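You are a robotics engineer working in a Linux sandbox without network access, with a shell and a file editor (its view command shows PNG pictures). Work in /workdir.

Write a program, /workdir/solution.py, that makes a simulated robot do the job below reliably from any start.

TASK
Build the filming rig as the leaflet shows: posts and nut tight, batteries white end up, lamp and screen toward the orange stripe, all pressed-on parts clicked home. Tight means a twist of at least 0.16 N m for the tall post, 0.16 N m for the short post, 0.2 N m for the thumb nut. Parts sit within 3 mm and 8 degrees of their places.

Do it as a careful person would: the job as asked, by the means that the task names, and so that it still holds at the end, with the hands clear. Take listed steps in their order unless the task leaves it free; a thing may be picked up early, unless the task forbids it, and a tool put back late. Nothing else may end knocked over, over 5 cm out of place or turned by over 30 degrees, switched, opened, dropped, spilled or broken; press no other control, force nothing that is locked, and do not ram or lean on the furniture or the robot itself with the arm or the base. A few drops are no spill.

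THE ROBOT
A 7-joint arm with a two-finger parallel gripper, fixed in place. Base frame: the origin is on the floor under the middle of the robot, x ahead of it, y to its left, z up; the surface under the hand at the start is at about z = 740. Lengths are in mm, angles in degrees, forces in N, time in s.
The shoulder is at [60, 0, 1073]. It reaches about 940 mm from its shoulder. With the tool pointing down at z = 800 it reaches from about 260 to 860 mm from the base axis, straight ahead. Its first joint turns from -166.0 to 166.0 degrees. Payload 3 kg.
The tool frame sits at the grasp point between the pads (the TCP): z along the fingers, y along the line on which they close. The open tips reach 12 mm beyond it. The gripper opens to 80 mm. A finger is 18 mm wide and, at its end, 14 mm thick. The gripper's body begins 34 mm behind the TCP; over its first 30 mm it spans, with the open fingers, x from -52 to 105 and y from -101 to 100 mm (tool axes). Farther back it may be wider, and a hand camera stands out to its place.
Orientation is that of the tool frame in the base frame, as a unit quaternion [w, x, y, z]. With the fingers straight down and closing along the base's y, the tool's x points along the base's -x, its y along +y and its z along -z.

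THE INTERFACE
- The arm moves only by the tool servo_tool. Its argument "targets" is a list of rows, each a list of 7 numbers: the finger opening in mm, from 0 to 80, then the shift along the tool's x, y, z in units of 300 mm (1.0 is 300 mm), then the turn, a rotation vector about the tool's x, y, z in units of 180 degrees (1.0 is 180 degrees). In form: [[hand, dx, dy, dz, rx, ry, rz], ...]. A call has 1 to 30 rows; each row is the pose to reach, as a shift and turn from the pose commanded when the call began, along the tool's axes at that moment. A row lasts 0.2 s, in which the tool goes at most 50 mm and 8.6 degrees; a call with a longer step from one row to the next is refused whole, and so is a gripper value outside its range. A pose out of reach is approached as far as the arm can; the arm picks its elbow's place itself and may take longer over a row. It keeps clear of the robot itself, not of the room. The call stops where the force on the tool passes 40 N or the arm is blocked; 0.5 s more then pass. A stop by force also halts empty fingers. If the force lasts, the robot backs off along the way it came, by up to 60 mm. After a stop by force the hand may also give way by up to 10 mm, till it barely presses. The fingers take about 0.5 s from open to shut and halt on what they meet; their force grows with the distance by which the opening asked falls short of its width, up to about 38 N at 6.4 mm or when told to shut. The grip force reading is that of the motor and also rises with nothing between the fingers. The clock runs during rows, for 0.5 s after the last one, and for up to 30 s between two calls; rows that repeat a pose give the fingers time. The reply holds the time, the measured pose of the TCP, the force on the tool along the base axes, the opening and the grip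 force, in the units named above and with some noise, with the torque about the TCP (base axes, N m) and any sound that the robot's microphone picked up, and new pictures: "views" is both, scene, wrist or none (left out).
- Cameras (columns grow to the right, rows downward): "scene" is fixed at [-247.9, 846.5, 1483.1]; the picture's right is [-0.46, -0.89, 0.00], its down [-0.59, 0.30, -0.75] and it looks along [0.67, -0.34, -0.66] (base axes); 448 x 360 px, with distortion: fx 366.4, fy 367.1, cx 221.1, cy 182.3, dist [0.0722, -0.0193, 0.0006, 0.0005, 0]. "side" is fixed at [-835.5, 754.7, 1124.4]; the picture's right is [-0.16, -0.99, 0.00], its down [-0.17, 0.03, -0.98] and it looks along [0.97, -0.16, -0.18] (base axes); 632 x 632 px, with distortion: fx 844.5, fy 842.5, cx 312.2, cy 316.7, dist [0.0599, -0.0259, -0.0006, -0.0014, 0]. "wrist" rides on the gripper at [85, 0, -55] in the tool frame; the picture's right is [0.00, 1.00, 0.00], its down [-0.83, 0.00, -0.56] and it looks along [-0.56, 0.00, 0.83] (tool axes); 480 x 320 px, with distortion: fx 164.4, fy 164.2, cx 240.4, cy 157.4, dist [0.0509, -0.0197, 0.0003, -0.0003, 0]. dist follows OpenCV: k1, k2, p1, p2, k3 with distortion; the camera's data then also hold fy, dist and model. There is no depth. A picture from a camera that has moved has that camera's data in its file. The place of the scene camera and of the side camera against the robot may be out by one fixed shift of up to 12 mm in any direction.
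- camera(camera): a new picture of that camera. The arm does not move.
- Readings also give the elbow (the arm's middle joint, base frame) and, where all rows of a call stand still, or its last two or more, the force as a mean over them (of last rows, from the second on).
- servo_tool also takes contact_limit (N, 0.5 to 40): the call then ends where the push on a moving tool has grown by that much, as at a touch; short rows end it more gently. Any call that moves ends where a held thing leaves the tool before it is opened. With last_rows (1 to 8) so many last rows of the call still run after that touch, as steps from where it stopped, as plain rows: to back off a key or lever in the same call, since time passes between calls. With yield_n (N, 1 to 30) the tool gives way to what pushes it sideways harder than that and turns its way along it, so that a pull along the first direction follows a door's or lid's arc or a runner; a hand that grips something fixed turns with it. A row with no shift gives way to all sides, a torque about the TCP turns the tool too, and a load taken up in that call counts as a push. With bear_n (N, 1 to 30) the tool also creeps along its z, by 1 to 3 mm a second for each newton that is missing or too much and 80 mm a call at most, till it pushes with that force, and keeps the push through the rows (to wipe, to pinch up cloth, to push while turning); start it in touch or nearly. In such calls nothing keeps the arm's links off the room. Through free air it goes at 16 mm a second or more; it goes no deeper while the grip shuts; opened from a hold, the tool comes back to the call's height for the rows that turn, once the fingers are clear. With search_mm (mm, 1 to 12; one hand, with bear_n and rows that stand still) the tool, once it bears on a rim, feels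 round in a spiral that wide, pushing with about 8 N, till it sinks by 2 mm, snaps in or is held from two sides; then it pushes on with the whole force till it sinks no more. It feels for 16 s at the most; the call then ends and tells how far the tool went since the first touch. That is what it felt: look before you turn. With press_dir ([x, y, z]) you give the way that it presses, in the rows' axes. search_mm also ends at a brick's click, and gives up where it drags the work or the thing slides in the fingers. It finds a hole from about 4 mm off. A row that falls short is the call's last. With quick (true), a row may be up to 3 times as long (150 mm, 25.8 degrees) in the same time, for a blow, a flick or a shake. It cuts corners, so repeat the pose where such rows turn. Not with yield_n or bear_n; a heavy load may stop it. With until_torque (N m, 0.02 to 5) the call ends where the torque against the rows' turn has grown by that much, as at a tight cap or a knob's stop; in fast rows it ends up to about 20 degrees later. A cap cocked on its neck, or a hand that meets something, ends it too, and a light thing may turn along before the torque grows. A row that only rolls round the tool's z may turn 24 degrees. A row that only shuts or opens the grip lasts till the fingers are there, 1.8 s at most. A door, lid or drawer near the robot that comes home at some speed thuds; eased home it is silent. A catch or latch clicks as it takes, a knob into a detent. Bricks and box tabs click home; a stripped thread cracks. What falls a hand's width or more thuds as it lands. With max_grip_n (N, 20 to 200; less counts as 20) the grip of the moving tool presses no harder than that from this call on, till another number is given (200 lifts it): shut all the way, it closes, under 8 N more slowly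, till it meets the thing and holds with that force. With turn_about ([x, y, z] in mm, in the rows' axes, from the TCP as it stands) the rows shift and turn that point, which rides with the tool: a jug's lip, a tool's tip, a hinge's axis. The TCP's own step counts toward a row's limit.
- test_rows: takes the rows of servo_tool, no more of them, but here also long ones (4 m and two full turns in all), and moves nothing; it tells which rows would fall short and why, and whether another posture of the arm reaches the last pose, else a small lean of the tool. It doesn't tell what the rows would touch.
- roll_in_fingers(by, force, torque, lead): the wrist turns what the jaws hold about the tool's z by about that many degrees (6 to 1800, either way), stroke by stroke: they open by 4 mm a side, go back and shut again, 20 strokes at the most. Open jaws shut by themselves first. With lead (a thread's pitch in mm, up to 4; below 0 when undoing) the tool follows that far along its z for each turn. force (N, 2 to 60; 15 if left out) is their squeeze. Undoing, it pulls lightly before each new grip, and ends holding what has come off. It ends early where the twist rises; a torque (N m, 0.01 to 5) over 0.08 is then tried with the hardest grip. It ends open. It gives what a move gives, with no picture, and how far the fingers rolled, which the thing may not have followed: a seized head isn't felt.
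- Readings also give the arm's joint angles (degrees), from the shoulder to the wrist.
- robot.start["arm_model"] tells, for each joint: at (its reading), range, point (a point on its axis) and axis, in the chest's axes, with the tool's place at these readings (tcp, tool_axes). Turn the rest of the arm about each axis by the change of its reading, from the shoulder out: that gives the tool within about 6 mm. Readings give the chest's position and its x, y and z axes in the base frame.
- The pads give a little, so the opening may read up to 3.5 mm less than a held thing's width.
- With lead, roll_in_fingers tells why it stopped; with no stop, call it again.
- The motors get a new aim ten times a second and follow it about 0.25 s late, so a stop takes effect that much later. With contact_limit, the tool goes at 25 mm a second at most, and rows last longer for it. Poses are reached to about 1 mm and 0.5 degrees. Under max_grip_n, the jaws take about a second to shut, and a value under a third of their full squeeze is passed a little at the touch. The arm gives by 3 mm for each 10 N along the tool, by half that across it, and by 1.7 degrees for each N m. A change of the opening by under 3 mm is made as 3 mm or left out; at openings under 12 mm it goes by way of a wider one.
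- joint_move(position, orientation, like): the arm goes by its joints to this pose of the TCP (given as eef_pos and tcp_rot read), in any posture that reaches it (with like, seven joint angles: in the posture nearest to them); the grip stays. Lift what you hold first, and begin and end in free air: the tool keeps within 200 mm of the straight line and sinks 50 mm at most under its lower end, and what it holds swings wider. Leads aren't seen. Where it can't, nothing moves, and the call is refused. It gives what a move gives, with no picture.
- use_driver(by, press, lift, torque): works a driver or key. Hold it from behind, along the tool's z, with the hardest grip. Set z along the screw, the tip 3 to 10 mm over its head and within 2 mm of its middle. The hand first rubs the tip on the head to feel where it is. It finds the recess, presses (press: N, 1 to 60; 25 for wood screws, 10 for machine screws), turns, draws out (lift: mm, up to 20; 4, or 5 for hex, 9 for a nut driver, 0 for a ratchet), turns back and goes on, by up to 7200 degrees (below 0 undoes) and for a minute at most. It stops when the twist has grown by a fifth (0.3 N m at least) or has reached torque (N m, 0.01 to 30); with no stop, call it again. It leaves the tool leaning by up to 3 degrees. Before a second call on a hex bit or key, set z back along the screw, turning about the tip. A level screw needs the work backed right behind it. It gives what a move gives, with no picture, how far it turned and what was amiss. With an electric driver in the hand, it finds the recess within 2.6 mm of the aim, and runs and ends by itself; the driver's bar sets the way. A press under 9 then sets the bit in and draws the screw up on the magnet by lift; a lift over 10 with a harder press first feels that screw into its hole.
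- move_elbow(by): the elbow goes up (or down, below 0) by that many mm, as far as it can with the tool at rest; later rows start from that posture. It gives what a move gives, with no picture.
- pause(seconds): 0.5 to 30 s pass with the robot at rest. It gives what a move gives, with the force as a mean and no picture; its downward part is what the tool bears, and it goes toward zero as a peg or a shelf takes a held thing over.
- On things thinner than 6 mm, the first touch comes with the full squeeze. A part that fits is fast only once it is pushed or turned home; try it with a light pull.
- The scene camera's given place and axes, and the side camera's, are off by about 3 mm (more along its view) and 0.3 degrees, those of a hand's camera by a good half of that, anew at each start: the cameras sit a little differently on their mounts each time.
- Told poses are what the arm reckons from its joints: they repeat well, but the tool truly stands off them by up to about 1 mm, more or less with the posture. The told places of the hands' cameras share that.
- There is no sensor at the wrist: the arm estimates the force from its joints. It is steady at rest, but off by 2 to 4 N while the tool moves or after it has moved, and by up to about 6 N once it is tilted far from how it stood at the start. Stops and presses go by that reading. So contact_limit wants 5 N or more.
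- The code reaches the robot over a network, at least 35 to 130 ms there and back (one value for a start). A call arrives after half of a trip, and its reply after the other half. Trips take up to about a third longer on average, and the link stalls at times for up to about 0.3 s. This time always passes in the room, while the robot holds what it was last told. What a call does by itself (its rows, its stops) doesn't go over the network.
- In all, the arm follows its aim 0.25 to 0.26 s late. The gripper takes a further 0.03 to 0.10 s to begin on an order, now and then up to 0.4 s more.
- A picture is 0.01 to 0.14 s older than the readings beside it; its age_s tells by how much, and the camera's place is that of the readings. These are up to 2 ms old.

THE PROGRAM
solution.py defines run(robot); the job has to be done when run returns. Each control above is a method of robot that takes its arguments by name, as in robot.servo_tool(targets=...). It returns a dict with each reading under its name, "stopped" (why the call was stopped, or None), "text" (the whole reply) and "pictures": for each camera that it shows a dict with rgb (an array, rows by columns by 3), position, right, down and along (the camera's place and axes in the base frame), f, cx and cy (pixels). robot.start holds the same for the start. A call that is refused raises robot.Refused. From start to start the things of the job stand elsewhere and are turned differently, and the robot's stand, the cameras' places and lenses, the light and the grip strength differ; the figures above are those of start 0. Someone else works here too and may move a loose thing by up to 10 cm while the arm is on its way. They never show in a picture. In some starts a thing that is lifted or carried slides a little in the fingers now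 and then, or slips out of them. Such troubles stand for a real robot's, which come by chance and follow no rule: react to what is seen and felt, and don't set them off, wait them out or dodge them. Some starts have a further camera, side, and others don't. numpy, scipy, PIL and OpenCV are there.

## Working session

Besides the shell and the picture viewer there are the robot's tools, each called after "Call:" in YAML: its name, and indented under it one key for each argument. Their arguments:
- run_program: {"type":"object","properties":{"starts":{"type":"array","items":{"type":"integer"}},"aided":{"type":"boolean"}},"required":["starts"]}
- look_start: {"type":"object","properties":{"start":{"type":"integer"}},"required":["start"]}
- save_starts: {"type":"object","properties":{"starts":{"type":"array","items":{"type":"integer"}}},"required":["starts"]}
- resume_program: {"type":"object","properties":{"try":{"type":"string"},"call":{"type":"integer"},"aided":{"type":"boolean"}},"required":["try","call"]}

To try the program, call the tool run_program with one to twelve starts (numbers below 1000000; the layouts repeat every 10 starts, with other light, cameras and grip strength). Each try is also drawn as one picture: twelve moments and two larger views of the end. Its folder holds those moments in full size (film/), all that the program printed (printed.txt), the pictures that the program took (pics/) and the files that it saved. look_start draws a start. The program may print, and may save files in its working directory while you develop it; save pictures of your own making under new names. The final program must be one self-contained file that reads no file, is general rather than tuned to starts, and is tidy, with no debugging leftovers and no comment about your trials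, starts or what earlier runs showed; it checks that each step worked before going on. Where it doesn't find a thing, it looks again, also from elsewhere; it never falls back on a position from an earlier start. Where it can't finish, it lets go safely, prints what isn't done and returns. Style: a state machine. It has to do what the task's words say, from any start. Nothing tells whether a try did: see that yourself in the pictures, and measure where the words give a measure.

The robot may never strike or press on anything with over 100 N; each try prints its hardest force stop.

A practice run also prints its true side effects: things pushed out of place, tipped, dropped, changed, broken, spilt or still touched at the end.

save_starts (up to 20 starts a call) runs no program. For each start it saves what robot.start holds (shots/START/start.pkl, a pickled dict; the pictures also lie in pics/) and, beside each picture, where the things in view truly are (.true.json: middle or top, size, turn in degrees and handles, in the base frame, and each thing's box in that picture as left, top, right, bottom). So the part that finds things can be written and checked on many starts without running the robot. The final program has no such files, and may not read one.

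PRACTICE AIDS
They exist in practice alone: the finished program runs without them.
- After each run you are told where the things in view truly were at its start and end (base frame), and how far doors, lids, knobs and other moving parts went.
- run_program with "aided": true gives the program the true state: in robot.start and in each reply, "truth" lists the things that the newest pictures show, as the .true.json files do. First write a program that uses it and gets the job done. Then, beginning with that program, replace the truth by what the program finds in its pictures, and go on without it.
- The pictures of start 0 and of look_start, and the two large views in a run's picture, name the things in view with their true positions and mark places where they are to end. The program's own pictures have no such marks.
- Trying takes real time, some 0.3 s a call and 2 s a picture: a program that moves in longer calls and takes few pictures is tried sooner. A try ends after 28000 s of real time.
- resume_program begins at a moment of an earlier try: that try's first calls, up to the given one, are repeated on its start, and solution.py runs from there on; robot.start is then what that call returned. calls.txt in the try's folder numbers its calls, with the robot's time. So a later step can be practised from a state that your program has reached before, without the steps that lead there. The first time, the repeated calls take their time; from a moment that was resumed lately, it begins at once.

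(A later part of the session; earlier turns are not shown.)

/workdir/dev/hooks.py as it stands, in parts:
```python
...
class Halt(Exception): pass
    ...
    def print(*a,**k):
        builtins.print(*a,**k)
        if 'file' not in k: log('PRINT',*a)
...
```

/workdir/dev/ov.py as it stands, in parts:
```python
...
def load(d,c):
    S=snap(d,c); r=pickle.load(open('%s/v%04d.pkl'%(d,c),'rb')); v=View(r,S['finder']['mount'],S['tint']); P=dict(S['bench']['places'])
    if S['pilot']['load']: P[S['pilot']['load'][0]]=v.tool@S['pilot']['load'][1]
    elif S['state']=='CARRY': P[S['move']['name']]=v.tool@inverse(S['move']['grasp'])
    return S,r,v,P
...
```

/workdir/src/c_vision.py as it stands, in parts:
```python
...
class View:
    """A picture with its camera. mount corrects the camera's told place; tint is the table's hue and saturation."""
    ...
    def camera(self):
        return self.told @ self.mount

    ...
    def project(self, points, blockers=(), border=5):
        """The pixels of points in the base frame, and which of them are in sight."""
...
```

```bash
cd /workdir && cat src/i_builder.py; cat dev/hooks.py dev/mk.py dev/ed.py dev/exp.py dev/plan.py dev/det.py dev/ov.py dev/rect.py dev/sum.py
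```

```text
# ---------------------------------------------------------------- the job

MOST_MOVES = 12  # toward any one part
MOST_TROUBLES = 5  # with any one part
SEATING, TIGHTENING, TIGHT = 0.22, 0.36, 0.25  # the twists that find a thread's seat, tighten it and prove it (N m)


class State(Enum):
    SURVEY = auto()
    PLAN = auto()
    APPROACH = auto()
    GRIP = auto()
    SLIDE = auto()
    CARRY = auto()
    SET_DOWN = auto()
    ALIGN = auto()
    INSERT = auto()
    PRESS = auto()
    RELEASE = auto()
    SCREW = auto()
    CHECK = auto()
    RECOVER = auto()
    PUT_BACK = auto()
    FINISH = auto()
    DONE = auto()


class Builder:
    """The state machine. Each state is the method of its name, which gives the next state or raises Trouble."""

    def __init__(self, robot):
        self.arm = Arm(robot)
        self.bench = Bench(self.arm.shoulder)
        self.pilot = Pilot(self.arm, self.bench)
        self.finder = Finder(self.arm, self.bench, self.pilot)
        self.planner = Planner(self.arm, self.bench)
        self.done = []
        self.moves, self.troubles = Counter(), Counter()
        self.move = None
        self.origin = None  # where the held part came from, and what carried it there

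    @property
    def part(self):
        """The part whose turn it is."""
        return next((name for name in STEPS if name not in self.done), "block")

    def run(self, state=State.SURVEY):
        while state is not State.DONE:
            try:
                entering(self, state)  #dev
                state = getattr(self, state.name.lower())()
            except (Trouble, self.arm.robot.Refused) as trouble:
                print(f"{self.part}, {state.name.lower()}: {trouble}")
                self.troubles[self.part] += 1
                state = State.DONE if state is State.FINISH else State.RECOVER

    def survey(self):
        self.finder.survey()
        return State.PLAN

    def plan(self):
        bench, planner = self.bench, self.planner
        if bench.missing:
            self.finder.hunt()
        if any(name not in bench.places for name in ("plate", "leaflet", self.part)):
            raise Trouble("not found: " + ", ".join(bench.missing))
        if self.part in STEPS:
            self.move = planner.toward_mounting(self.part)
        elif distance(bench.places["block"], planner.home("block")) > 25:
            self.move = planner.best(planner.pushes())
        else:
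            return State.FINISH
        self.moves[self.part] += 1
        if not self.move or self.moves[self.part] > MOST_MOVES:
            raise Trouble("no way to go on was found")
        log("MOVE", self.move.kind.name, self.move.name, self.move.grip.point, "lean %.0f" % np.linalg.norm(attitude(self.move.grasp)[1]), {k: round(float(v)) for k, v in self.move.costs.items() if v > 2})  #dev
        return State.APPROACH

    def approach(self):
        """Comes to the thing and makes sure that it, and all else in sight, still stands where it did."""
        move, bench, finder = self.move, self.bench, self.finder
        before, root = bench.places[move.name], bench.root(move.name)
        self.pilot.travel(backed(before @ move.grasp, HOVER), move.grip.opening)
        view = finder.look()
        astray = set(finder.vanished(view))
        if not finder.refit(root, [view]) or distance(before, bench.places[move.name]) > 8:
            astray.add(root)
        elif move.name in IN_SLOTS:
            finder.refit(move.name, [view], 3)
        for name in astray:
            finder.locate(name)
        return State.PLAN if astray else State.GRIP

    def grip(self):
        arm, move = self.arm, self.move
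        tool = self.bench.places[move.name] @ move.grasp
        arm.settle(backed(tool, HOVER - 6))
        if arm.creep(tool, 4) > 3:
            raise Trouble(f"the fingers met something on their way to the {move.name}")
        if move.kind is not Kind.PUSH:
            arm.shut(move.grip.force)
            log("gripped", arm.width, (inverse(tool) @ arm.tool)[:3, 3].round(1), arm.force.round())  #dev
            if not move.grip.fits(arm.width):
                raise Trouble(f"the fingers did not get the {move.name}")
        return State.SLIDE if move.kind in (Kind.DRAG, Kind.PUSH) else State.CARRY

    def slide(self):
        """Draws or pushes a thing over the table, and looks where it came to stand."""
        arm, bench, move = self.arm, self.bench, self.move
        place, start = bench.places[move.name], arm.tool
        lift = 2.0 if move.name in STEPS else 0.0
        stopped = arm.follow([raised(arm.aim, lift), *line(raised(arm.aim, lift), raised(move.goal @ move.grasp, lift), 6, 2)])
        log("slid", stopped, arm.force.round(), arm.width)  #dev
        shift = (arm.tool[:3, 3] - start[:3, 3]) * (1, 1, 0)
        arm.follow([raised(arm.aim if move.kind is Kind.PUSH else arm.tool, -lift)])
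        if move.kind is Kind.DRAG:
            reached = dragged(place, move.grasp[:3, 3], shift, self.planner.handles(move.name)[1])[-1]
        else:
            reached = shifted(move.goal, place[:3, 3] + shift - move.goal[:3, 3])
        bench.move(move.name, reached @ inverse(place))
        self.let_go()
        self.finder.locate(move.name)
        self.planner.drawn[move.name] = self.planner.drawn[move.name] @ inverse(place) @ bench.places.get(move.name, reached)
        return State.PLAN

    def carry(self):
        arm, bench, move = self.arm, self.bench, self.move
        place = bench.places[move.name]
        slip = (inverse(place @ move.grasp) @ arm.tool)[:3, 3] * (1, 0, 1)
        self.origin = place, bench.bases.get(move.name)
        self.pilot.load = move.name, shifted(inverse(move.grasp), -slip)
        bench.forget(move.name)
        self.rise(30)
        self.check_hold()
        self.pilot.travel(self.tool_for(self.hover if move.kind is Kind.MOUNT else raised(move.goal, 14)))
        self.check_hold()
        return State.ALIGN if move.kind is Kind.MOUNT else State.SET_DOWN

    @property
    def hover(self):
        """The place over its seat at which a part is looked at."""
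        step = STEPS[self.move.name]
        return self.move.goal @ pose((0, -step.shy, step.entry + 14))

    def tool_for(self, place):
        return place @ inverse(self.pilot.load[1])

    def check_hold(self):
        if not self.move.grip.fits(self.arm.width):
            log("LOST", self.move.name, self.arm.width, self.arm.tool[:3, 3].round(), self.arm.reading.get("heard"))  #dev
            raise Trouble(f"the {self.move.name} left the fingers")

    def rise(self, height):
        self.arm.fly([self.arm.within_reach(tool) for tool in line(self.arm.aim, raised(self.arm.aim, height), 5)])

    def let_go(self):
        self.arm.hold(1, self.move.grip.opening)
        self.pilot.load = None
        self.arm.fly([self.arm.within_reach(tool) for tool in line(self.arm.aim, backed(self.arm.aim, HOVER), 10)])

    def lower(self, place, pecks=()):
        """Lowers the held part to a place, feeling for the way in if need be; tells whether it got there."""
        arm, goal = self.arm, self.tool_for(place)

        def sinks():
            arm.creep(raised(arm.aim, min(goal[2, 3] - arm.aim[2, 3], 0)), 2.5)
            log("lowered", (inverse(place) @ arm.tool @ self.pilot.load[1])[:3, 3].round(1), arm.force.round())  #dev
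            self.check_hold()
            return arm.tool[2, 3] - goal[2, 3] < 5.5

        if sinks():
            return True
        for peck in pecks:
            arm.follow([raised(arm.tool, 2.5)])
            arm.follow([self.tool_for(place @ pose((*peck, arm.aim[2, 3] - goal[2, 3])))] * 2)
            if sinks():
                return True
        for width in () if pecks else (3, 5):
            arm.search(width)
            if sinks():
                return True
        return False

    def set_down(self):
        name, goal = self.move.name, self.move.goal
        self.finder.follow_slide(self.finder.look())
        self.arm.settle(self.tool_for(raised(goal, 7)))
        self.arm.creep(self.tool_for(raised(goal, -0.5)), 1.5)
        self.check_hold()
        self.bench.put(name, goal)
        self.let_go()
        return State.PLAN

    def align(self):
        """Over its seat, finds how the part lies in the fingers and where its base stands."""
        bench, move = self.bench, self.move
        base, view = STEPS[move.name].base, self.finder.look()
        self.finder.follow_slide(view)
        before = bench.places[base]
        if not self.finder.refit("plate", [view], 2):
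            raise Trouble("the rig is not where it was")
        if base not in ROUND and base != "plate":
            self.finder.refit(base, [view], 0.7)
        move.goal = bench.places[base] @ inverse(before) @ move.goal
        return State.INSERT

    def insert(self):
        arm, move, step = self.arm, self.move, STEPS[self.move.name]
        for shy in sorted({step.shy, 0}, reverse=True):
            arm.settle(self.tool_for(move.goal @ pose((0, -shy, step.entry + 3))))
        if not self.lower(raised(move.goal, step.rest - 1), step.pecks):
            raise Trouble(f"the {move.name} did not go in")
        if move.name == "phone":
            error = (inverse(move.goal) @ arm.tool @ self.pilot.load[1])[0, 3]
            arm.follow([shifted(arm.aim, -error * move.goal[:3, 0])] * 2)
        return State.PRESS if step.joint == "snap" else State.RELEASE

    def press(self):
        """Presses the part home; where it does not click, presses again a little to each side."""
        arm, snaps, seated = self.arm, self.arm.snaps, self.tool_for(self.move.goal)
        sunk = raised(arm.aim, seated[2, 3] - arm.aim[2, 3])
        for spot in (sunk, seated, *(shifted(seated, 1.6 * direction(side)) for side in range(0, 360, 60))):
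            arm.follow(line(arm.aim, raised(spot, arm.aim[2, 3] - spot[2, 3]), 1))
            for depth in np.arange(3, 18, 2.0):
                arm.follow(line(arm.aim, raised(spot, -depth), 2))
                if arm.snaps > snaps or arm.force[2] > 26:
                    break
            log("pressed", depth, (inverse(self.move.goal) @ arm.tool @ self.pilot.load[1])[:3, 3].round(1), arm.force.round(), arm.reading.get("heard"))  #dev
            arm.follow([raised(arm.aim, arm.tool[2, 3] - arm.aim[2, 3])])
            if arm.snaps > snaps:
                return State.RELEASE
            arm.follow([raised(arm.aim, 1.5)])
        raise Trouble(f"the {self.move.name} did not click")

    def release(self):
        name, step = self.move.name, STEPS[self.move.name]
        self.bench.put(name, self.bench.seat(name), step.base)
        if step.joint == "screw":
            self.arm.hold(1, self.move.grip.opening)
            self.pilot.load = None
            return State.SCREW
        self.let_go()
        return State.CHECK

    def screw(self):
        """Winds the part down stroke by stroke, until it stands up to a firm twist."""
        arm, name, step = self.arm, self.move.name, STEPS[self.move.name]
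        grip, (heading, arc) = step.grips[0], self.planner.screwing_arc(name)
        point, turned, tight = apply(self.bench.seat(name), grip.point), 0, False
        if arm.tool[2, 2] > -0.998 or not 0 <= (heading - attitude(arm.tool)[0]) % 360 <= arc:
            self.let_go()
            self.pilot.travel(tool_at(point + HOVER * Z, heading), grip.opening)
            arm.settle(tool_at(point + HOVER * Z, heading))
            if arm.creep(tool_at(point + step.rest * Z, heading)) > 3:
                raise Trouble(f"the fingers met something on their way to the {name}")

        def stroke(degrees, force, torque):
            height = max(step.rest - turned * LEAD / 360, 0.5)
            arm.fly(arm.sweep(arm.aim, tool_at(point + height * Z, heading)), grip.opening)
            rose = arm.wind(min(degrees, arc), force, torque)
            log("wound", round(turned), torque, arm.reading["fingers rolled"], rose) if rose or force > 30 else 0  #dev
            return rose

        while not tight:
            if turned > 360 * (step.rest + 4) / LEAD:
                raise Trouble(f"the {name} does not get tight")
            seated = stroke(arc, 30, SEATING)
            turned += arm.reading["fingers rolled"] + 20 * seated
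            if seated or turned > 360 * (step.rest + 1) / LEAD:
                stroke(50, 60, TIGHTENING)
                stroke(50, 60, TIGHTENING)
                tight = stroke(30, 60, TIGHT)
        self.let_go()
        return State.CHECK

    def check(self):
        """Looks whether the part sits in its seat."""
        bench, name = self.bench, self.move.name
        views = self.finder.views_of(name)
        self.finder.refit("plate", views, 2)
        seat = bench.seat(name)
        fit = fit_things([(SHAPES[name], seat)], views, seat, (1.5, 1.5, 3, 0, 0, 0 if name in ROUND else 4), bench.others([name]))
        log("CHECK", name, told(fit, seat, seat), off(name, fit.motion @ seat))  #dev
        error = inverse(seat) @ fit.motion @ seat
        if fit.evidence < FAINT:
            halt()  #dev
            bench.mislay(name)
            raise Trouble(f"the {name} is not in its seat")
        if STEPS[name].joint == "slot" and (error[2, 3] > 4 or name == "phone" and abs(error[0, 3]) > 2):
            bench.put(name, fit.motion @ seat, STEPS[name].base)
            raise Trouble(f"the {name} sits off its place")
        if name not in ROUND:
            bench.put(name, seat @ upright(*error[:2, 3], 0, yaw_of(error)), STEPS[name].base)
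        self.done.append(name)
        return State.PLAN

    def recover(self):
        """After a trouble: tries a held part again or puts it back; else frees the hand and looks anew."""
        arm, bench, move, troubles = self.arm, self.bench, self.move, self.troubles[self.part]
        arm.aim = arm.tool
        if self.pilot.load and move.grip.fits(arm.width):
            if troubles > MOST_TROUBLES + 1:
                return State.FINISH
            if troubles % 2 == 0 or move.kind is not Kind.MOUNT:
                return State.PUT_BACK
            self.rise(20)
            self.pilot.travel(self.tool_for(self.hover))
            return State.ALIGN
        if self.pilot.load:
            bench.mislay(move.name)
            self.finder.look()  #dev
            halt()  #dev
        if troubles > MOST_TROUBLES:
            return State.FINISH
        if "plate" not in bench.places and not self.done:
            return State.SURVEY
        if move:
            self.let_go()
            for name in {"plate", bench.root(move.name)} & set(bench.places):
                self.finder.locate(name)
        return State.PLAN

    def put_back(self):
        """Returns the held part to where it came from, so that it can be taken anew."""
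        name, (place, base) = self.move.name, self.origin
        entry = 18 if base == "block" else STEPS[name].entry if base else 0
        self.rise(20)
        self.pilot.travel(self.tool_for(raised(place, entry + 14)))
        self.finder.follow_slide(self.finder.look())
        self.arm.settle(self.tool_for(raised(place, entry + 5)))
        if not self.lower(raised(place, -0.5)):
            raise Trouble(f"the {name} did not go back")
        self.bench.put(name, place, base)
        self.let_go()
        return State.FINISH if self.troubles[self.part] > MOST_TROUBLES else State.PLAN

    def finish(self):
        self.pilot.travel(self.finder.stations(520, 340, (0, 10, -10))[0], 80)
        left = [name for name in STEPS if name not in self.done]
        print("Not done: " + ", ".join(left) if left else "The rig is built.")
        return State.DONE


def run(robot):
    Builder(robot).run()
# development hooks: logging, truth comparison, state snapshots
import pickle,os,sys,time,glob
NAMES={'rig plate':'plate','phone cradle':'cradle','smartphone':'phone','lamp filter':'filter','thumb nut':'nut','video lamp':'lamp','battery cover':'cover','top clamp':'clamp','microphone holder':'holder','parts block':'block'}
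DEV=dict(truth=[],robot=None,t0=time.time(),last=None)
def ncall(): return DEV['robot']._n-1+DEV.get('offset',0)
def log(*a,quiet=False):
    with open('log.txt','a') as f: print('#%d'%ncall(),*a,file=f)
def saw(reading,view):
    DEV['truth']=reading.get('truth') or []
    pickle.dump(reading,open('v%04d.pkl'%ncall(),'wb'))
def show(P): return '%s yaw %.1f tilt %.1f'%(P[:3,3].round(1),yaw_of(P),tilt_of(P))
def off(name,P):
    key='battery' if 'battery' in name and name!='cover' else name
    c=[t for t in DEV['truth'] if NAMES.get(t['name'],t['name'])==key]
    if not c: return ''
    m=apply(P,SHAPES[name].middle); t=min(c,key=lambda t:np.linalg.norm(m-t['centre']))
    return 'ERR(%.1f %.1f %.1f%s%s)'%(*(m-t['centre']),'' if name in ROUND else ' y%.1f'%wrap(yaw_of(P)-t['yaw'],180),' t%d/%.0f'%(t['tilt'],tilt_of(P)) if t['tilt'] or tilt_of(P)>1 else '')
def told(fit,place,frame=None):
    F=pose(place[:3,3]) if frame is None else frame; D=inverse(F)@fit.motion@F
    return 's%.2f n%d c%.2f d(%.1f %.1f %.1f|%.1f %.1f %.1f)'%(fit.support,fit.seen,fit.colour,*D[:3,3],*Rotation.from_matrix(D[:3,:3]).as_rotvec(degrees=True))
class Halt(Exception): pass
def halt(): raise Halt()
def snapshot(b,state):
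    d=dict(state=state.name,call=ncall())
    for k in ('arm','bench','pilot','finder','planner',''):
        o=getattr(b,k) if k else b
        d[k]={a:v for a,v in vars(o).items() if a not in('arm','bench','pilot','finder','planner','robot','cells','move','reading')}
    d['move']=b.move and {**vars(b.move),'kind':b.move.kind.name,'grip':vars(b.move.grip)}
    d['tint']=b.finder.tint
    pickle.dump(d,open('s%04d_%s.pkl'%(ncall(),state.name),'wb'))
def restore(b,f):
    d=pickle.load(open(f,'rb'))
    for k in ('arm','bench','pilot','finder','planner',''): vars(getattr(b,k) if k else b).update(d[k])
    m=d['move']; b.move=m and Move(**{**m,'kind':Kind[m['kind']],'grip':Grip(**m['grip'])})
    return State[d['state']]
def entering(b,state):
    snapshot(b,state)
    if state.name in('PLAN','RECOVER','FINISH'): log('==',state.name,b.part,'real %.0fs'%(time.time()-DEV['t0']),'sim %.0f'%b.arm.reading['time'])
    if state.name=='PLAN' and b.part==DEV.get('until'): halt()
def dev_run(robot,resume=None,until=None):
    DEV.update(robot=robot,until=until)
    global print
    import builtins
    def print(*a,**k):
        builtins.print(*a,**k)
        if 'file' not in k: log('PRINT',*a)
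    try:
        if resume:
            Finder.__init__=lambda s,a,b,p:vars(s).update(arm=a,bench=b,pilot=p)
            b=Builder(robot); st=restore(b,resume); DEV['offset']=pickle.load(open(resume,'rb'))['call']+1; b.run(st)
        else: Builder(robot).run()
    except Halt: print('halted')
# python3 dev/mk.py dev [resume.pkl|-] [until]   |   python3 dev/mk.py final
import sys,glob,os
src=''.join(open(f).read() for f in sorted(glob.glob('/workdir/src/[a-z]_*.py')))
if sys.argv[1]=='final':
    out='\n'.join(l for l in src.split('\n') if not l.rstrip().endswith('#dev'))
else:
    resume=sys.argv[2] if len(sys.argv)>2 and sys.argv[2]!='-' else None
    out=src+'\n\n'+open('/workdir/dev/hooks.py').read()+'\ndef run(robot): dev_run(robot,%r,%r)\n'%(resume and os.path.abspath(resume),sys.argv[3] if len(sys.argv)>3 else None)
open('/workdir/solution.py','w').write(out); compile(out,'solution.py','exec')
def sub(p,*pairs):
    p='/workdir/src/'+p; s=open(p).read()
    for a,b in zip(pairs[::2],pairs[1::2]):
        assert a in s,(p,a); s=s.replace(a,b)
    open(p,'w').write(s)
def between(p,a,b,new):
    p='/workdir/src/'+p; s=open(p).read(); i=s.index(a); j=s.index(b,i) if b else len(s); open(p,'w').write(s[:i]+new+s[j:])
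# python3 dev/exp.py snapshot.pkl body.py : builds a solution that restores a snapshot and runs an experiment(b)
import sys,glob,os
src=''.join(open(f).read() for f in sorted(glob.glob('/workdir/src/[a-z]_*.py')))
out=src+'\n\n'+open('/workdir/dev/hooks.py').read()+open(sys.argv[2]).read()+'''
def run(robot):
    DEV.update(robot=robot); Finder.__init__=lambda s,a,b,p:vars(s).update(arm=a,bench=b,pilot=p)
    b=Builder(robot); restore(b,%r); b.arm.aim=b.arm.tool; experiment(b)
'''%os.path.abspath(sys.argv[1])
open('/workdir/solution.py','w').write(out)
# kinematic dry run of the planner on the saved layouts
exec(open('/workdir/dev/data.py').read())
class R: pass
def setup(s):
    st=pickle.load(open('runs/023_start%d/start.pkl'%s,'rb')); r=R(); r.start=st; arm=Arm(r); b=Bench(arm.shoulder)
    M,T=pickle.load(open('dev/cal.pkl','rb'))[s]; sc=View(st,np.eye(4),None,'scene'); b.note(sc)
    for q in readings('runs/023_start%d'%s)[:14]: b.note(View(q,M,sc.tint))
    T=dict(T); T['leaflet']=T['leaflet']@pose((0,-76,0))@LEANING; b.table=T['plate'][2,3]
    for n in LOOSE: b.regain(n,T[n])
    return arm,b
def dry(arm,b,quiet=False):
    pl=Planner(arm,b); pi=Pilot(arm,b); out=[]
    def do(m,t):
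        P=b.places[m.name]; tool=P@m.grasp; g=m.goal@m.grasp
        lean=np.linalg.norm(attitude(tool)[1])
        bad={k:round(v) for k,v in m.costs.items() if v>3.5 and k not in('lean','reach','way')}
        if m.kind is not Kind.MOUNT or lean>1 or bad or m.costs['grip']: out.append('%s %s%s l%.0f%s'%(m.kind.name,m.name,' %.0f'%distance(P,m.goal) if m.kind is not Kind.MOUNT else '',lean,bad or ''))
        if m.kind is Kind.DRAG:
            b.move(m.name,dragged(P,m.grasp[:3,3],m.goal[:3,3]-P[:3,3],pl.handles(m.name)[1])[-1]@inverse(P)); out[-1]+=' yaw %.0f'%wrap(yaw_of(b.places[m.name])-yaw_of(P))
        elif m.kind is Kind.PUSH: b.move(m.name,m.goal@inverse(P))
        if m.kind in(Kind.DRAG,Kind.PUSH): pl.drawn[m.name]=pl.drawn[m.name]@inverse(P)@b.places[m.name]
        else: b.put(m.name,b.seat(m.name) if m.kind is Kind.MOUNT else m.goal,STEPS[m.name].base if m.kind is Kind.MOUNT else None)
    for n in STEPS:
        for k in range(7):
            t=time.time(); m=pl.toward_mounting(n)
            if not m: out.append('FAIL '+n); return out
            do(m,time.time()-t)
            if m.kind is Kind.MOUNT: break
        else: out.append('FAIL loop '+n); return out
        if STEPS[n].joint=='screw':
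            try: out.append('arc %.0f'%pl.screwing_arc(n)[1])
            except Trouble as e: out.append('FAIL '+str(e))
        v=pi.viewpoints(apply(b.places[n],(0,0,.8*SHAPES[n].high[2])),SHAPES[n].radius,2,[n])
        if len(v)<2: out.append('views %s %d'%(n,len(v)))
    while distance(b.places['block'],pl.home('block'))>25:
        m=pl.best(pl.pushes())
        if not m: out.append('FAIL push'); break
        do(m,0)
    out.append('plate moved %.0f'%distance(b.places['plate'],pl.home('plate')))
    return out
if __name__=='__main__':
    for s in map(int,sys.argv[1:]):
        arm,b=setup(s); t=time.time(); print(s,'; '.join(dry(arm,b)),'%.0fs'%(time.time()-t),flush=True)
exec(open('/workdir/dev/data.py').read())
cal=pickle.load(open('dev/cal.pkl','rb'))
class R: pass
def log(*a): print(a[1][:5],a[2][:19],a[3],end=' | ') if a[0]=='search' else 0
for s in map(int,sys.argv[1:]):
    M,T=cal[s]; r=R(); r.start=pickle.load(open('runs/023_start%d/start.pkl'%s,'rb')); t=time.time()
    def off(n,P): return '' if n=='leaflet' or distance(P,T[n])<6 and (n in ROUND or abs(wrap(yaw_of(P)-yaw_of(T[n]),180 if n=='cover' else 360))<5) else 'WRONG'
    arm=Arm(r); b=Bench(arm.shoulder); F=Finder(arm,b,None); print(s,end=' ')
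    vs=[View(q,np.eye(4),F.tint) for q in readings('runs/023_start%d'%s)]
    for v in vs[:8]: b.note(v)
    F.search(('plate','leaflet'),vs[:8]); F.bearing=arm.bearing(b.places['plate'][:3,3])
    for v in vs[8:]: b.note(v)
    F.calibrate(['plate'],vs[14:],vs); F.search(LOOSE,vs); print('%.0fs'%(time.time()-t),flush=True)
# overlay of the model (from the snapshot before the picture) on saved views: python3 dev/ov.py run call[:name] ...
exec(open('/workdir/dev/data.py').read())
def snap(d,c):
    fs=[f for f in sorted(glob.glob(d+'/s*.pkl')) if int(os.path.basename(f)[1:5])<c]; return pickle.load(open(fs[-1],'rb'))
def load(d,c):
    S=snap(d,c); r=pickle.load(open('%s/v%04d.pkl'%(d,c),'rb')); v=View(r,S['finder']['mount'],S['tint']); P=dict(S['bench']['places'])
    if S['pilot']['load']: P[S['pilot']['load'][0]]=v.tool@S['pilot']['load'][1]
    elif S['state']=='CARRY': P[S['move']['name']]=v.tool@inverse(S['move']['grasp'])
    return S,r,v,P
if __name__=='__main__':
    ims=[]
    for a in sys.argv[1:]:
        if '_start' in a: d='runs/'+a; continue
        c,n=(a.split(':')+[None])[:2]; S,r,v,P=load(d,int(c)); s=4 if n else 1.5
        raw=draw(v,[],s); im=draw(v,[(SHAPES[k],p) for k,p in P.items()],s) if n else raw
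        if n:
            u=v.project(apply(P[n],SHAPES[n].middle)[None])[0][0]; x,y=int(np.clip(u[0]-55,0,370)*s),int(np.clip(u[1]-55,0,210)*s)
            im=np.vstack([raw[y:y+440,x:x+440],im[y:y+440,x:x+440]])
        ims.append(im)
    if not n:
        while len(ims)%2: ims.append(ims[0]*0)
        cv2.imwrite('pics/a.png',np.vstack([np.hstack(ims[i:i+2]) for i in range(0,len(ims),2)]))
    else: cv2.imwrite('pics/a.png',np.hstack(ims))
# rectified view of a plane of a part: rect(run, call, name, plane z, xr, yr)
__name__='x'; exec(open('/workdir/dev/ov.py').read())
def rect(v,P,z,xr,yr,s=10,gamma=0.6):
    xs,ys=np.meshgrid(np.arange(xr[0],xr[1],1/s),np.arange(yr[1],yr[0],-1/s))
    px=v.project(apply(P,np.c_[xs.ravel(),ys.ravel(),np.full(xs.size,z)]))[0].reshape(*xs.shape,2)
    im=(np.clip(np.sqrt(np.abs(v.sample(v.light,px,cv2.INTER_CUBIC)))*1.6,0,1)**gamma*255).astype(np.uint8)[:,:,::-1].copy()
    for x in range(int(np.ceil(xr[0]/5)*5),xr[1],5): cv2.line(im,(int((x-xr[0])*s),0),(int((x-xr[0])*s),8),(0,255,255),1); x%10 or cv2.putText(im,str(x),(int((x-xr[0])*s)-8,20),0,.35,(0,255,255),1)
    for y in range(int(np.ceil(yr[0]/5)*5),yr[1],5): cv2.line(im,(0,int((yr[1]-y)*s)),(8,int((yr[1]-y)*s)),(0,255,255),1); cv2.putText(im,str(y),(10,int((yr[1]-y)*s)+4),0,.35,(0,255,255),1)
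    return im
# summary of the notable lines of runs: python3 dev/sum.py 034
import sys,glob,re
for d in sorted(glob.glob('/workdir/runs/%s_start*'%sys.argv[1])):
    out=[]; last=''; part=''
    try: L=open(d+'/log.txt').read().split('\n')
    except OSError: print(d,'no log'); continue
    for i,l in enumerate(L):
        w=l.split(' ')
        if len(w)<2: continue
        k=w[1]
        if k=='MOVE': part=' '.join(w[2:5]).split('(')[0]
        if k in('PRINT','SLID','LOST','bare') or 'HEARD' in l and 'snap' not in l: out.append(l[:110])
        elif k=='lowered' and last=='lowered': out.append('%s %s again %s'%(w[0],part,' '.join(w[2:])))
        elif k=='pressed' and 'snap' not in l: out.append('%s %s no click %s'%(w[0],part,' '.join(w[2:])))
        elif k=='search' and int(w[0][1:])>45: out.append(l[:100])
        elif k in('refit','CHECK','held'):
            m=re.search(r'ERR\((\S+) (\S+) (-?[\d.]+)',l)
            if m and (max(abs(float(m[1])),abs(float(m[2])))>2.6 or abs(float(m[3]))>2.6): out.append(l[:120])
        last=k
    print('---',d.split('/')[-1],[l for l in L if '==' in l][-1:]); print('\n'.join(out))
```

```bash
cd /workdir && ls runs/034_start45 | head -30; head -40 runs/034_start45/log.txt; cat dev/data.py dev/lib2.py | head -70
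```

```text
calls.txt
film
film.png
log.txt
pics
printed.txt
s0000_SURVEY.pkl
s0045_PLAN.pkl
s0078_APPROACH.pkl
s0080_GRIP.pkl
s0086_SLIDE.pkl
s0094_PLAN.pkl
s0126_APPROACH.pkl
s0128_GRIP.pkl
s0134_CARRY.pkl
s0136_ALIGN.pkl
s0137_INSERT.pkl
s0141_RELEASE.pkl
s0142_SCREW.pkl
s0166_CHECK.pkl
s0170_PLAN.pkl
s0202_APPROACH.pkl
s0204_GRIP.pkl
s0210_CARRY.pkl
s0212_ALIGN.pkl
s0213_INSERT.pkl
s0218_RELEASE.pkl
s0219_SCREW.pkl
s0243_CHECK.pkl
s0247_PLAN.pkl
#21 search plate 0.50:0.50 0.13 0.26 0.23 0.17 0.10 ERR(-2.7 -0.6 1.0 y-0.5)
#21 search leaflet 0.78:0.78 0.19 0.17 0.17 0.14 0.12 
#45 mount [-0.15  0.58  2.74] table 740.05
#45 search block 0.51:0.14 0.51 0.04 0.03 0.01 0.05 
#45 search lamp 0.18:0.05 0.12 0.16 0.10 0.14 0.08 ERR(-91.8 -654.8 0.7 y-9.6)
#45 search cradle 0.59:0.05 0.09 0.11 0.15 0.59 0.00 ERR(-0.8 0.6 -0.3 y-0.2)
#45 search nut 0.37:0.37 0.00 0.00 ERR(-0.3 0.6 0.2)
#45 search short post 0.67:0.67 0.00 ERR(-0.9 0.0 -0.0)
#45 search holder 0.40:0.40 0.00 0.32 0.00 0.00 0.00 ERR(-1.5 0.3 0.6)
#45 search cover 0.72:0.72 0.72 0.22 0.22 0.32 0.32 ERR(-0.7 -0.0 -0.0 y0.0)
#45 search windscreen 0.39:0.39 0.12 0.07 0.05 0.08 0.00 ERR(-0.0 -0.5 -0.2)
#45 search clamp 0.55:0.16 0.17 0.55 0.35 0.28 0.17 ERR(-0.5 0.4 0.2 y-0.1)
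#45 search tall post 0.55:0.55 0.05 0.00 0.32 0.00 0.00 ERR(-1.5 0.8 0.5)
#45 mount [-0.55  0.69  3.11] table 740.76
#45 == PLAN tall post real 110s sim 86
#78 search lamp 0.15:0.10 0.08 0.14 0.11 0.15 0.04 ERR(-24.5 -721.6 1.4 y-10.7)
#78 MOVE DRAG plate (-135, 10.5, 28) lean 8 {'itself': 3}
#80 refit plate s0.76 n141 c0.93 d(0.2 -0.4 -0.0|-0.0 -0.0 -0.0) ERR(-1.3 -0.6 1.8 y-0.3)
#86 gripped 7.3 [ 0.2 -0.  -0.3] [-1.  0.  1.]
#87 slid None [-9. 10.  1.] 7.4
#94 refit plate s0.76 n599 c0.84 d(-0.5 2.1 -0.0|-0.0 -0.0 -0.5) ERR(-1.0 0.5 1.8 y0.4)
#94 == PLAN tall post real 156s sim 190
#126 search lamp 0.15:0.09 0.08 0.11 0.14 0.05 0.01 ERR(13.1 -758.8 1.4 y-10.4)
#126 MOVE MOUNT tall post (0, 0, 47) lean 0 {}
#128 refit tall post s0.48 n184 c0.94 d(0.6 0.4 0.0|-0.0 -0.0 0.0) ERR(-0.6 1.0 1.2)
#134 gripped 25.0 [-0.1 -0.2  0.7] [-0.  0. -1.]
#137 held tall post s0.47 n103 c0.86 d(-0.3 0.1 -0.2|0.1 1.7 -0.0) s0 0.46 w25.0 ERR(0.3 0.8 1.0)
#137 refit plate s0.75 n218 c0.93 d(0.2 0.0 -0.0|-0.0 0.0 0.0) ERR(-0.7 0.5 1.8 y0.4)
#141 lowered [0.3 0.3 0.7] [1. 2. 0.]
#158 wound 1050 0.22 21.0 True
#160 wound 1091 0.36 1.0 True
#162 wound 1091 0.36 1.0 True
#164 wound 1091 0.25 2.0 True
#170 refit plate s0.62 n580 c0.95 d(-0.6 0.1 -0.0|-0.0 0.0 0.1) ERR(-1.3 -0.4 1.8 y0.5)
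#170 CHECK tall post s0.56 n285 c0.90 d(-0.5 0.5 -1.5|-0.0 -0.0 -0.0) ERR(-0.9 1.1 -1.1)
#170 == PLAN short post real 264s sim 429
#202 search lamp 0.22:0.16 0.20 0.07 0.05 0.02 0.04 ERR(3.2 -749.4 1.4 y-11.3)
#202 MOVE MOUNT short post (0, 0, 23) lean 0 {}
#204 refit short post s0.48 n169 c1.00 d(0.5 0.6 0.0|-0.0 0.0 -0.0) ERR(-0.2 0.7 0.7)
#210 gripped 25.2 [ 0.2  0.3 -0.1] [-1.  1.  0.]
import sys,glob,pickle,time,os
for _f in sorted(glob.glob('/workdir/src/[a-z]_*.py')): exec(compile(open(_f).read(),_f,'exec'))
def log(*a,**k): pass
NAMES={'rig plate':'plate','phone cradle':'cradle','smartphone':'phone','lamp filter':'filter','thumb nut':'nut','video lamp':'lamp','battery cover':'cover','top clamp':'clamp','microphone holder':'holder','parts block':'block'}
def readings(d): return [pickle.load(open(f,'rb')) for f in sorted(glob.glob(d+'/v*.pkl'))]
def truths(rs):
    T={}
    for r in rs:
        for t in r['truth']: T[NAMES.get(t['name'],t['name'])]=upright(*t['centre'][:2],740.5,t['yaw'])
    T['block']=T['filter']; T.pop('battery',0)
    for n,p in IN_BLOCK.items(): T[n]=T['block']@p
    return T
def show(P): return '%s yaw %.1f tilt %.1f'%(P[:3,3].round(1),yaw_of(P),tilt_of(P))
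def draw(view,things,s=2):
    im=cv2.resize((np.sqrt(view.light)*255).astype(np.uint8)[:,:,::-1],None,fx=s,fy=s,interpolation=cv2.INTER_CUBIC)
    for sh,P in things:
        p,t,c=sh.outline(apply(inverse(P),view.camera[:3,3])); q,v=view.project(apply(P,p[c]))
        for u in q[v]: im[int((u[1]+.5)*s),int((u[0]+.5)*s)]=(0,255,0)
    return im
import sys,pickle
for _f in ('a_geometry','b_parts','c_vision','e_arm'): exec(open('/workdir/src/%s.py'%_f).read())
MOUNT=twist(np.array([1.23,1.23,-3.04,-.08,.02,-.07]))
SKIP=('time','eef_pos','tcp_rot','contact_force','moment','width','gripper_force','joint angles','elbow','chest position','chest axes',"joints allow a turn about the tool's z of",'mean force','stops so far')
def show(P): return '%s yaw %.1f tilt %.1f'%(P[:3,3].round(1),yaw_of(P),tilt_of(P))
class D(Arm):
    def __init__(s,robot): super().__init__(robot); s.mount=MOUNT
    def st(s,tag=''):
        r=s.reading; ex=[l[:75] for l in r['text'].split('\n') if l.split(':')[0] not in SKIP]
        print('#%d'%(s.robot._n-1),tag,r['eef_pos'],'F',s.force.round(0),'w',r['width'],ex or '')
    def look(s):
        r={**s.reading,**s.robot.camera(camera='wrist')}; pickle.dump(r,open('v%03d.pkl'%(s.robot._n-1),'wb')); return View(r,s.mount)
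    def truth(s,*names):
        r=s.robot.camera(camera='scene'); r2=s.robot.camera(camera='wrist')
        print('  truth',sorted({str((t['name'],t['centre'],t['yaw'],t['tilt'],t['foot_top_z'])) for t in r['truth']+r2['truth'] if t['name'] in names}))
    def over(s,T,z,w=None,above=10):
        up=lambda t:shifted(t,Z*max(0,z-t[2,3]))
        g=shifted(T,Z*above); s.fly([up(s.aim)]); s.fly(s.sweep(s.aim,up(g))+[g],w)
    def locate(s,name,P,head,z,freedom=ON_TABLE,spread=(0,50),at=None):
        vs=[]; sh=SHAPES[name]; c=apply(P,[0,0,sh.high[2]] if at is None else at)
        for h in spread:
            s.over(tool_at(np.r_[(c+20*direction(head+h))[:2],z],head+h),z,None,0); vs.append(s.look())
        f=fit_shape(sh,P,vs,freedom); print('  fit',name,show(f.place),'sup %.2f n %d'%(f.support,f.seen)); return f.place
    def inhand(s,name,G):
        v=s.look(); f=fit_shape(SHAPES[name],v.tool@G,[v],(3,.5,3,.5,6,.5),frame=v.tool); N=inverse(v.tool)@f.place
        D=N@inverse(G); print('  held',name,D[:3,3].round(1),Rotation.from_matrix(D[:3,:3]).as_rotvec(degrees=True).round(1),'sup %.2f n %d'%(f.support,f.seen)); return N
    def grab(s,name,P,at,head,w,z,lean=0,up=30,force=200):
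        T=tool_at(apply(P,at),head,lean); s.over(T,z,w,25)
        if s.touch(T): s.st('HIT')
        s.shut(force); s.st('grip'); G=inverse(s.tool)@P; s.fly(line(s.aim,shifted(s.aim,Z*up),8)); s.inhand(name,G); return G
    def put(s,G,P,above,z,by=0):
        T=P@inverse(G); s.over(T,z,None,above+8); s.fly([shifted(T,Z*above)]); s.touch(shifted(T,-Z*by)); s.st('touch, goal %s'%T[:3,3].round(1)); return T
    def push(s,n,**kw): s.bear(n,**kw); s.st('bear %s %s'%(n,kw))
    def release(s,w,up=40): s.hold(1,w); s.aim=s.tool; s.fly([shifted(s.aim,Z*up)])
    def mz(s,n=6):
        m=[]
        for k in range(n): s.call('pause',seconds=.5); m.append(s.reading['moment'][2])
        return np.mean(m),np.std(m)
```

Call:
look_start:
  start: 45

```text
time: 0.0
eef_pos: [414.4, 43.0, 1069.5]
tcp_rot: [0.0, 0.0, 1.0, 0.0]
contact_force: [0.0, 0.0, 0.0]
moment: [0.0, 0.0, 0.0]
width: 80.0
gripper_force: 0.0
joint angles: [6.0, -34.3, 0.8, 151.8, 0.5, 62.5, 6.4]
elbow: [-50.1, -9.8, 1380.1]
chest position: [0.0, -0.1, 1072.9]
chest axes: [[1.0, 0.0, 0.0], [0.0, 1.0, 0.0], [0.0, 0.0, 1.0]]
pictures: runs/035_start45/pics/000_scene.png, runs/035_start45/pics/000_wrist.png, runs/035_start45/pics/000_side.png
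```

View /workdir/runs/035_start45/pics/000_scene.png

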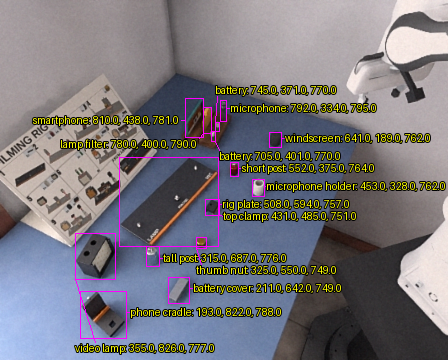

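```bash
cd /workdir && ls runs/034_start45/v00[0-4]*; python3 dev/ov.py 034_start45 7 13 19 23 25 27 29 31 2>&1 | tail -3
```

```text
runs/034_start45/v0003.pkl
runs/034_start45/v0005.pkl
runs/034_start45/v0007.pkl
runs/034_start45/v0009.pkl
runs/034_start45/v0011.pkl
runs/034_start45/v0013.pkl
runs/034_start45/v0015.pkl
runs/034_start45/v0017.pkl
runs/034_start45/v0019.pkl
runs/034_start45/v0021.pkl
runs/034_start45/v0023.pkl
runs/034_start45/v0025.pkl
runs/034_start45/v0027.pkl
runs/034_start45/v0029.pkl
runs/034_start45/v0031.pkl
runs/034_start45/v0033.pkl
runs/034_start45/v0035.pkl
runs/034_start45/v0037.pkl
runs/034_start45/v0039.pkl
runs/034_start45/v0041.pkl
runs/034_start45/v0043.pkl
runs/034_start45/v0045.pkl
runs/034_start45/v0048.pkl
```

```bash
cd /workdir && cat > dev/near.py <<'EOF'
# crops of the saved views round a base-frame point: python3 dev/near.py run x y z lo hi
__name__='x'; exec(open('/workdir/dev/ov.py').read())
d='runs/'+sys.argv[1]; p=np.array(list(map(float,sys.argv[2:5]))); lo,hi=int(sys.argv[5]),int(sys.argv[6]); ims=[]
for f in sorted(glob.glob(d+'/v*.pkl')):
    c=int(os.path.basename(f)[1:5])
    if not lo<=c<=hi: continue
    r=pickle.load(open(f,'rb')); v=View(r,np.eye(4),(220,.4)); u,ok=v.project(p[None])
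    if not ok[0]: continue
    im=cv2.copyMakeBorder(np.array(r['pictures']['wrist']['rgb'])[:,:,::-1],50,50,50,50,0); x,y=u[0].astype(int)
    im=cv2.resize(im[y:y+100,x:x+100],None,fx=3,fy=3,interpolation=cv2.INTER_CUBIC); cv2.putText(im,'%d d%.0f'%(c,np.linalg.norm(p-v.camera[:3,3])),(2,14),0,.5,(0,255,255),1); ims.append(im)
ims=sorted(ims,key=lambda i:0)[-12:]
while len(ims)%4: ims.append(ims[0]*0)
cv2.imwrite('pics/a.png',np.vstack([np.hstack(ims[i:i+4]) for i in range(0,len(ims),4)]))
EOF
python3 dev/near.py 034_start45 355 826 777 0 45
```

```text
(no output)
```

View /workdir/pics/a.png

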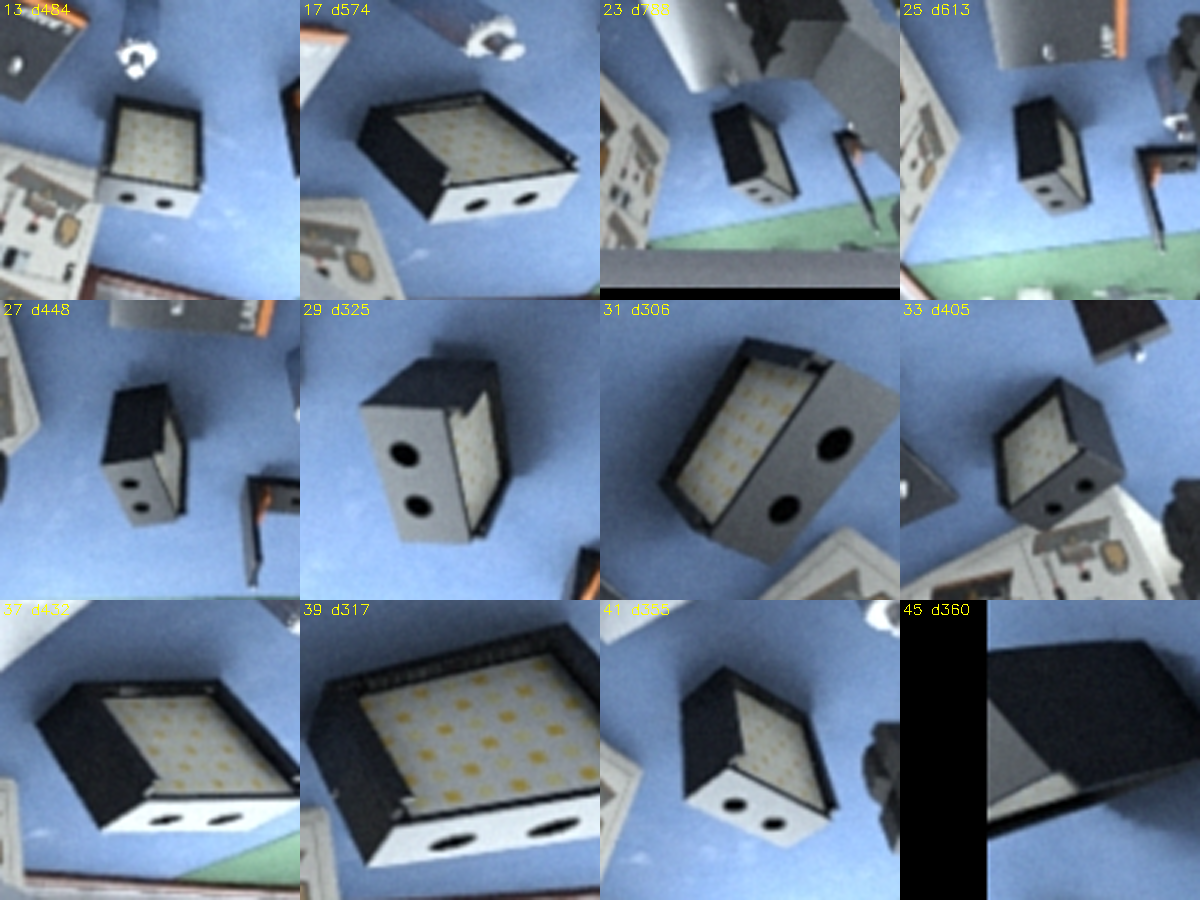

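```bash
cd /workdir && tail -n 6 runs/034_start42/calls.txt | cut -c1-260; tail -n 5 runs/034_start48/calls.txt | cut -c1-260; tail -n 4 runs/034_start40/calls.txt | cut -c1-260; tail -n 5 runs/034_start42/log.txt;  tail -n 5 runs/034_start48/log.txt; python3 - <<'EOF'
import pickle,glob,numpy as np,cv2
ims=[]
for d in ('42','48'):
    f=sorted(glob.glob('runs/034_start%s/v*.pkl'%d))[-1]; r=pickle.load(open(f,'rb')); print(f,r['eef_pos'],r['width'],[t for t in r['truth'] if t['name'] in('video lamp','short post')])
    ims.append(cv2.resize(np.array(r['pictures']['wrist']['rgb'])[:,:,::-1],None,fx=1.5,fy=1.5))
cv2.imwrite('pics/a.png',np.hstack(ims))
EOF
for s in 30 32 33; do grep PRINT runs/033_start$s/log.txt | head -3; done
```

```text
301 964.6 s servo_tool
302 966.8 s servo_tool
303 968.2 s servo_tool
304 970.2 s servo_tool
305 971.9 s servo_tool
306 972.0 s camera
98 295.8 s servo_tool
99 296.8 s servo_tool
100 298.8 s servo_tool
101 300.8 s servo_tool
102 300.9 s camera
52 113.7 s servo_tool
53 114.8 s servo_tool
54 116.8 s servo_tool
55 116.9 s camera
#297 refit lamp s0.83 n232 c0.88 d(-0.2 -0.4 -0.0|-0.0 -0.0 0.1) ERR(-1.4 0.8 1.3 y-0.1)
#303 gripped 39.9 [ 0.  -0.5  0.2] [0. 1. 1.]
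#305 PRINT lamp, carry: the arm was stopped on its way: stopped in row 5: the held thing left the tool; the commanded pose is now the measured one
#305 == RECOVER lamp real 542s sim 972
#306 PRINT halted
#93 refit short post s0.57 n169 c1.00 d(-0.1 0.4 0.0|-0.0 -0.0 -0.0) ERR(1.4 0.1 0.7)
#99 gripped 25.4 [-0.3  0.2  0.3] [-1. -2.  2.]
#101 PRINT short post, carry: the arm was stopped on its way: stopped in row 7: the held thing left the tool; the commanded pose is now the measured one
#101 == RECOVER short post real 213s sim 301
#102 PRINT halted
runs/034_start42/v0306.pkl [301.8, 735.6, 902.2] 0.0 [{'name': 'short post', 'centre': [578.0, 506.0, 775.0], 'size': [26.0, 26.0, 48.0], 'yaw': 124.0, 'tilt': 0, 'foot_top_z': [751.0, 799.0]}, {'name': 'video lamp', 'centre': [229.0, 681.0, 764.0], 'size': [84.0, 48.0, 75.0], 'yaw': -51.0, 'tilt': 90, 'foot_top_z': [740.0, 787.0]}]
runs/034_start48/v0102.pkl [572.3, 437.2, 809.9] 0.0 [{'name': 'short post', 'centre': [549.0, 349.0, 753.0], 'size': [26.0, 26.0, 48.0], 'yaw': 26.0, 'tilt': 90, 'foot_top_z': [737.0, 768.0]}, {'name': 'video lamp', 'centre': [368.0, 794.0, 777.0], 'size': [84.0, 48.0, 75.0], 'yaw': -49.0, 'tilt': 0, 'foot_top_z': [740.0, 815.0]}]
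#445 PRINT filter, insert: the filter did not go in
#445 PRINT halted
#374 PRINT lamp, plan: no way to go on was found
#374 PRINT halted
#396 PRINT left battery, plan: not found: block
#396 PRINT halted
```

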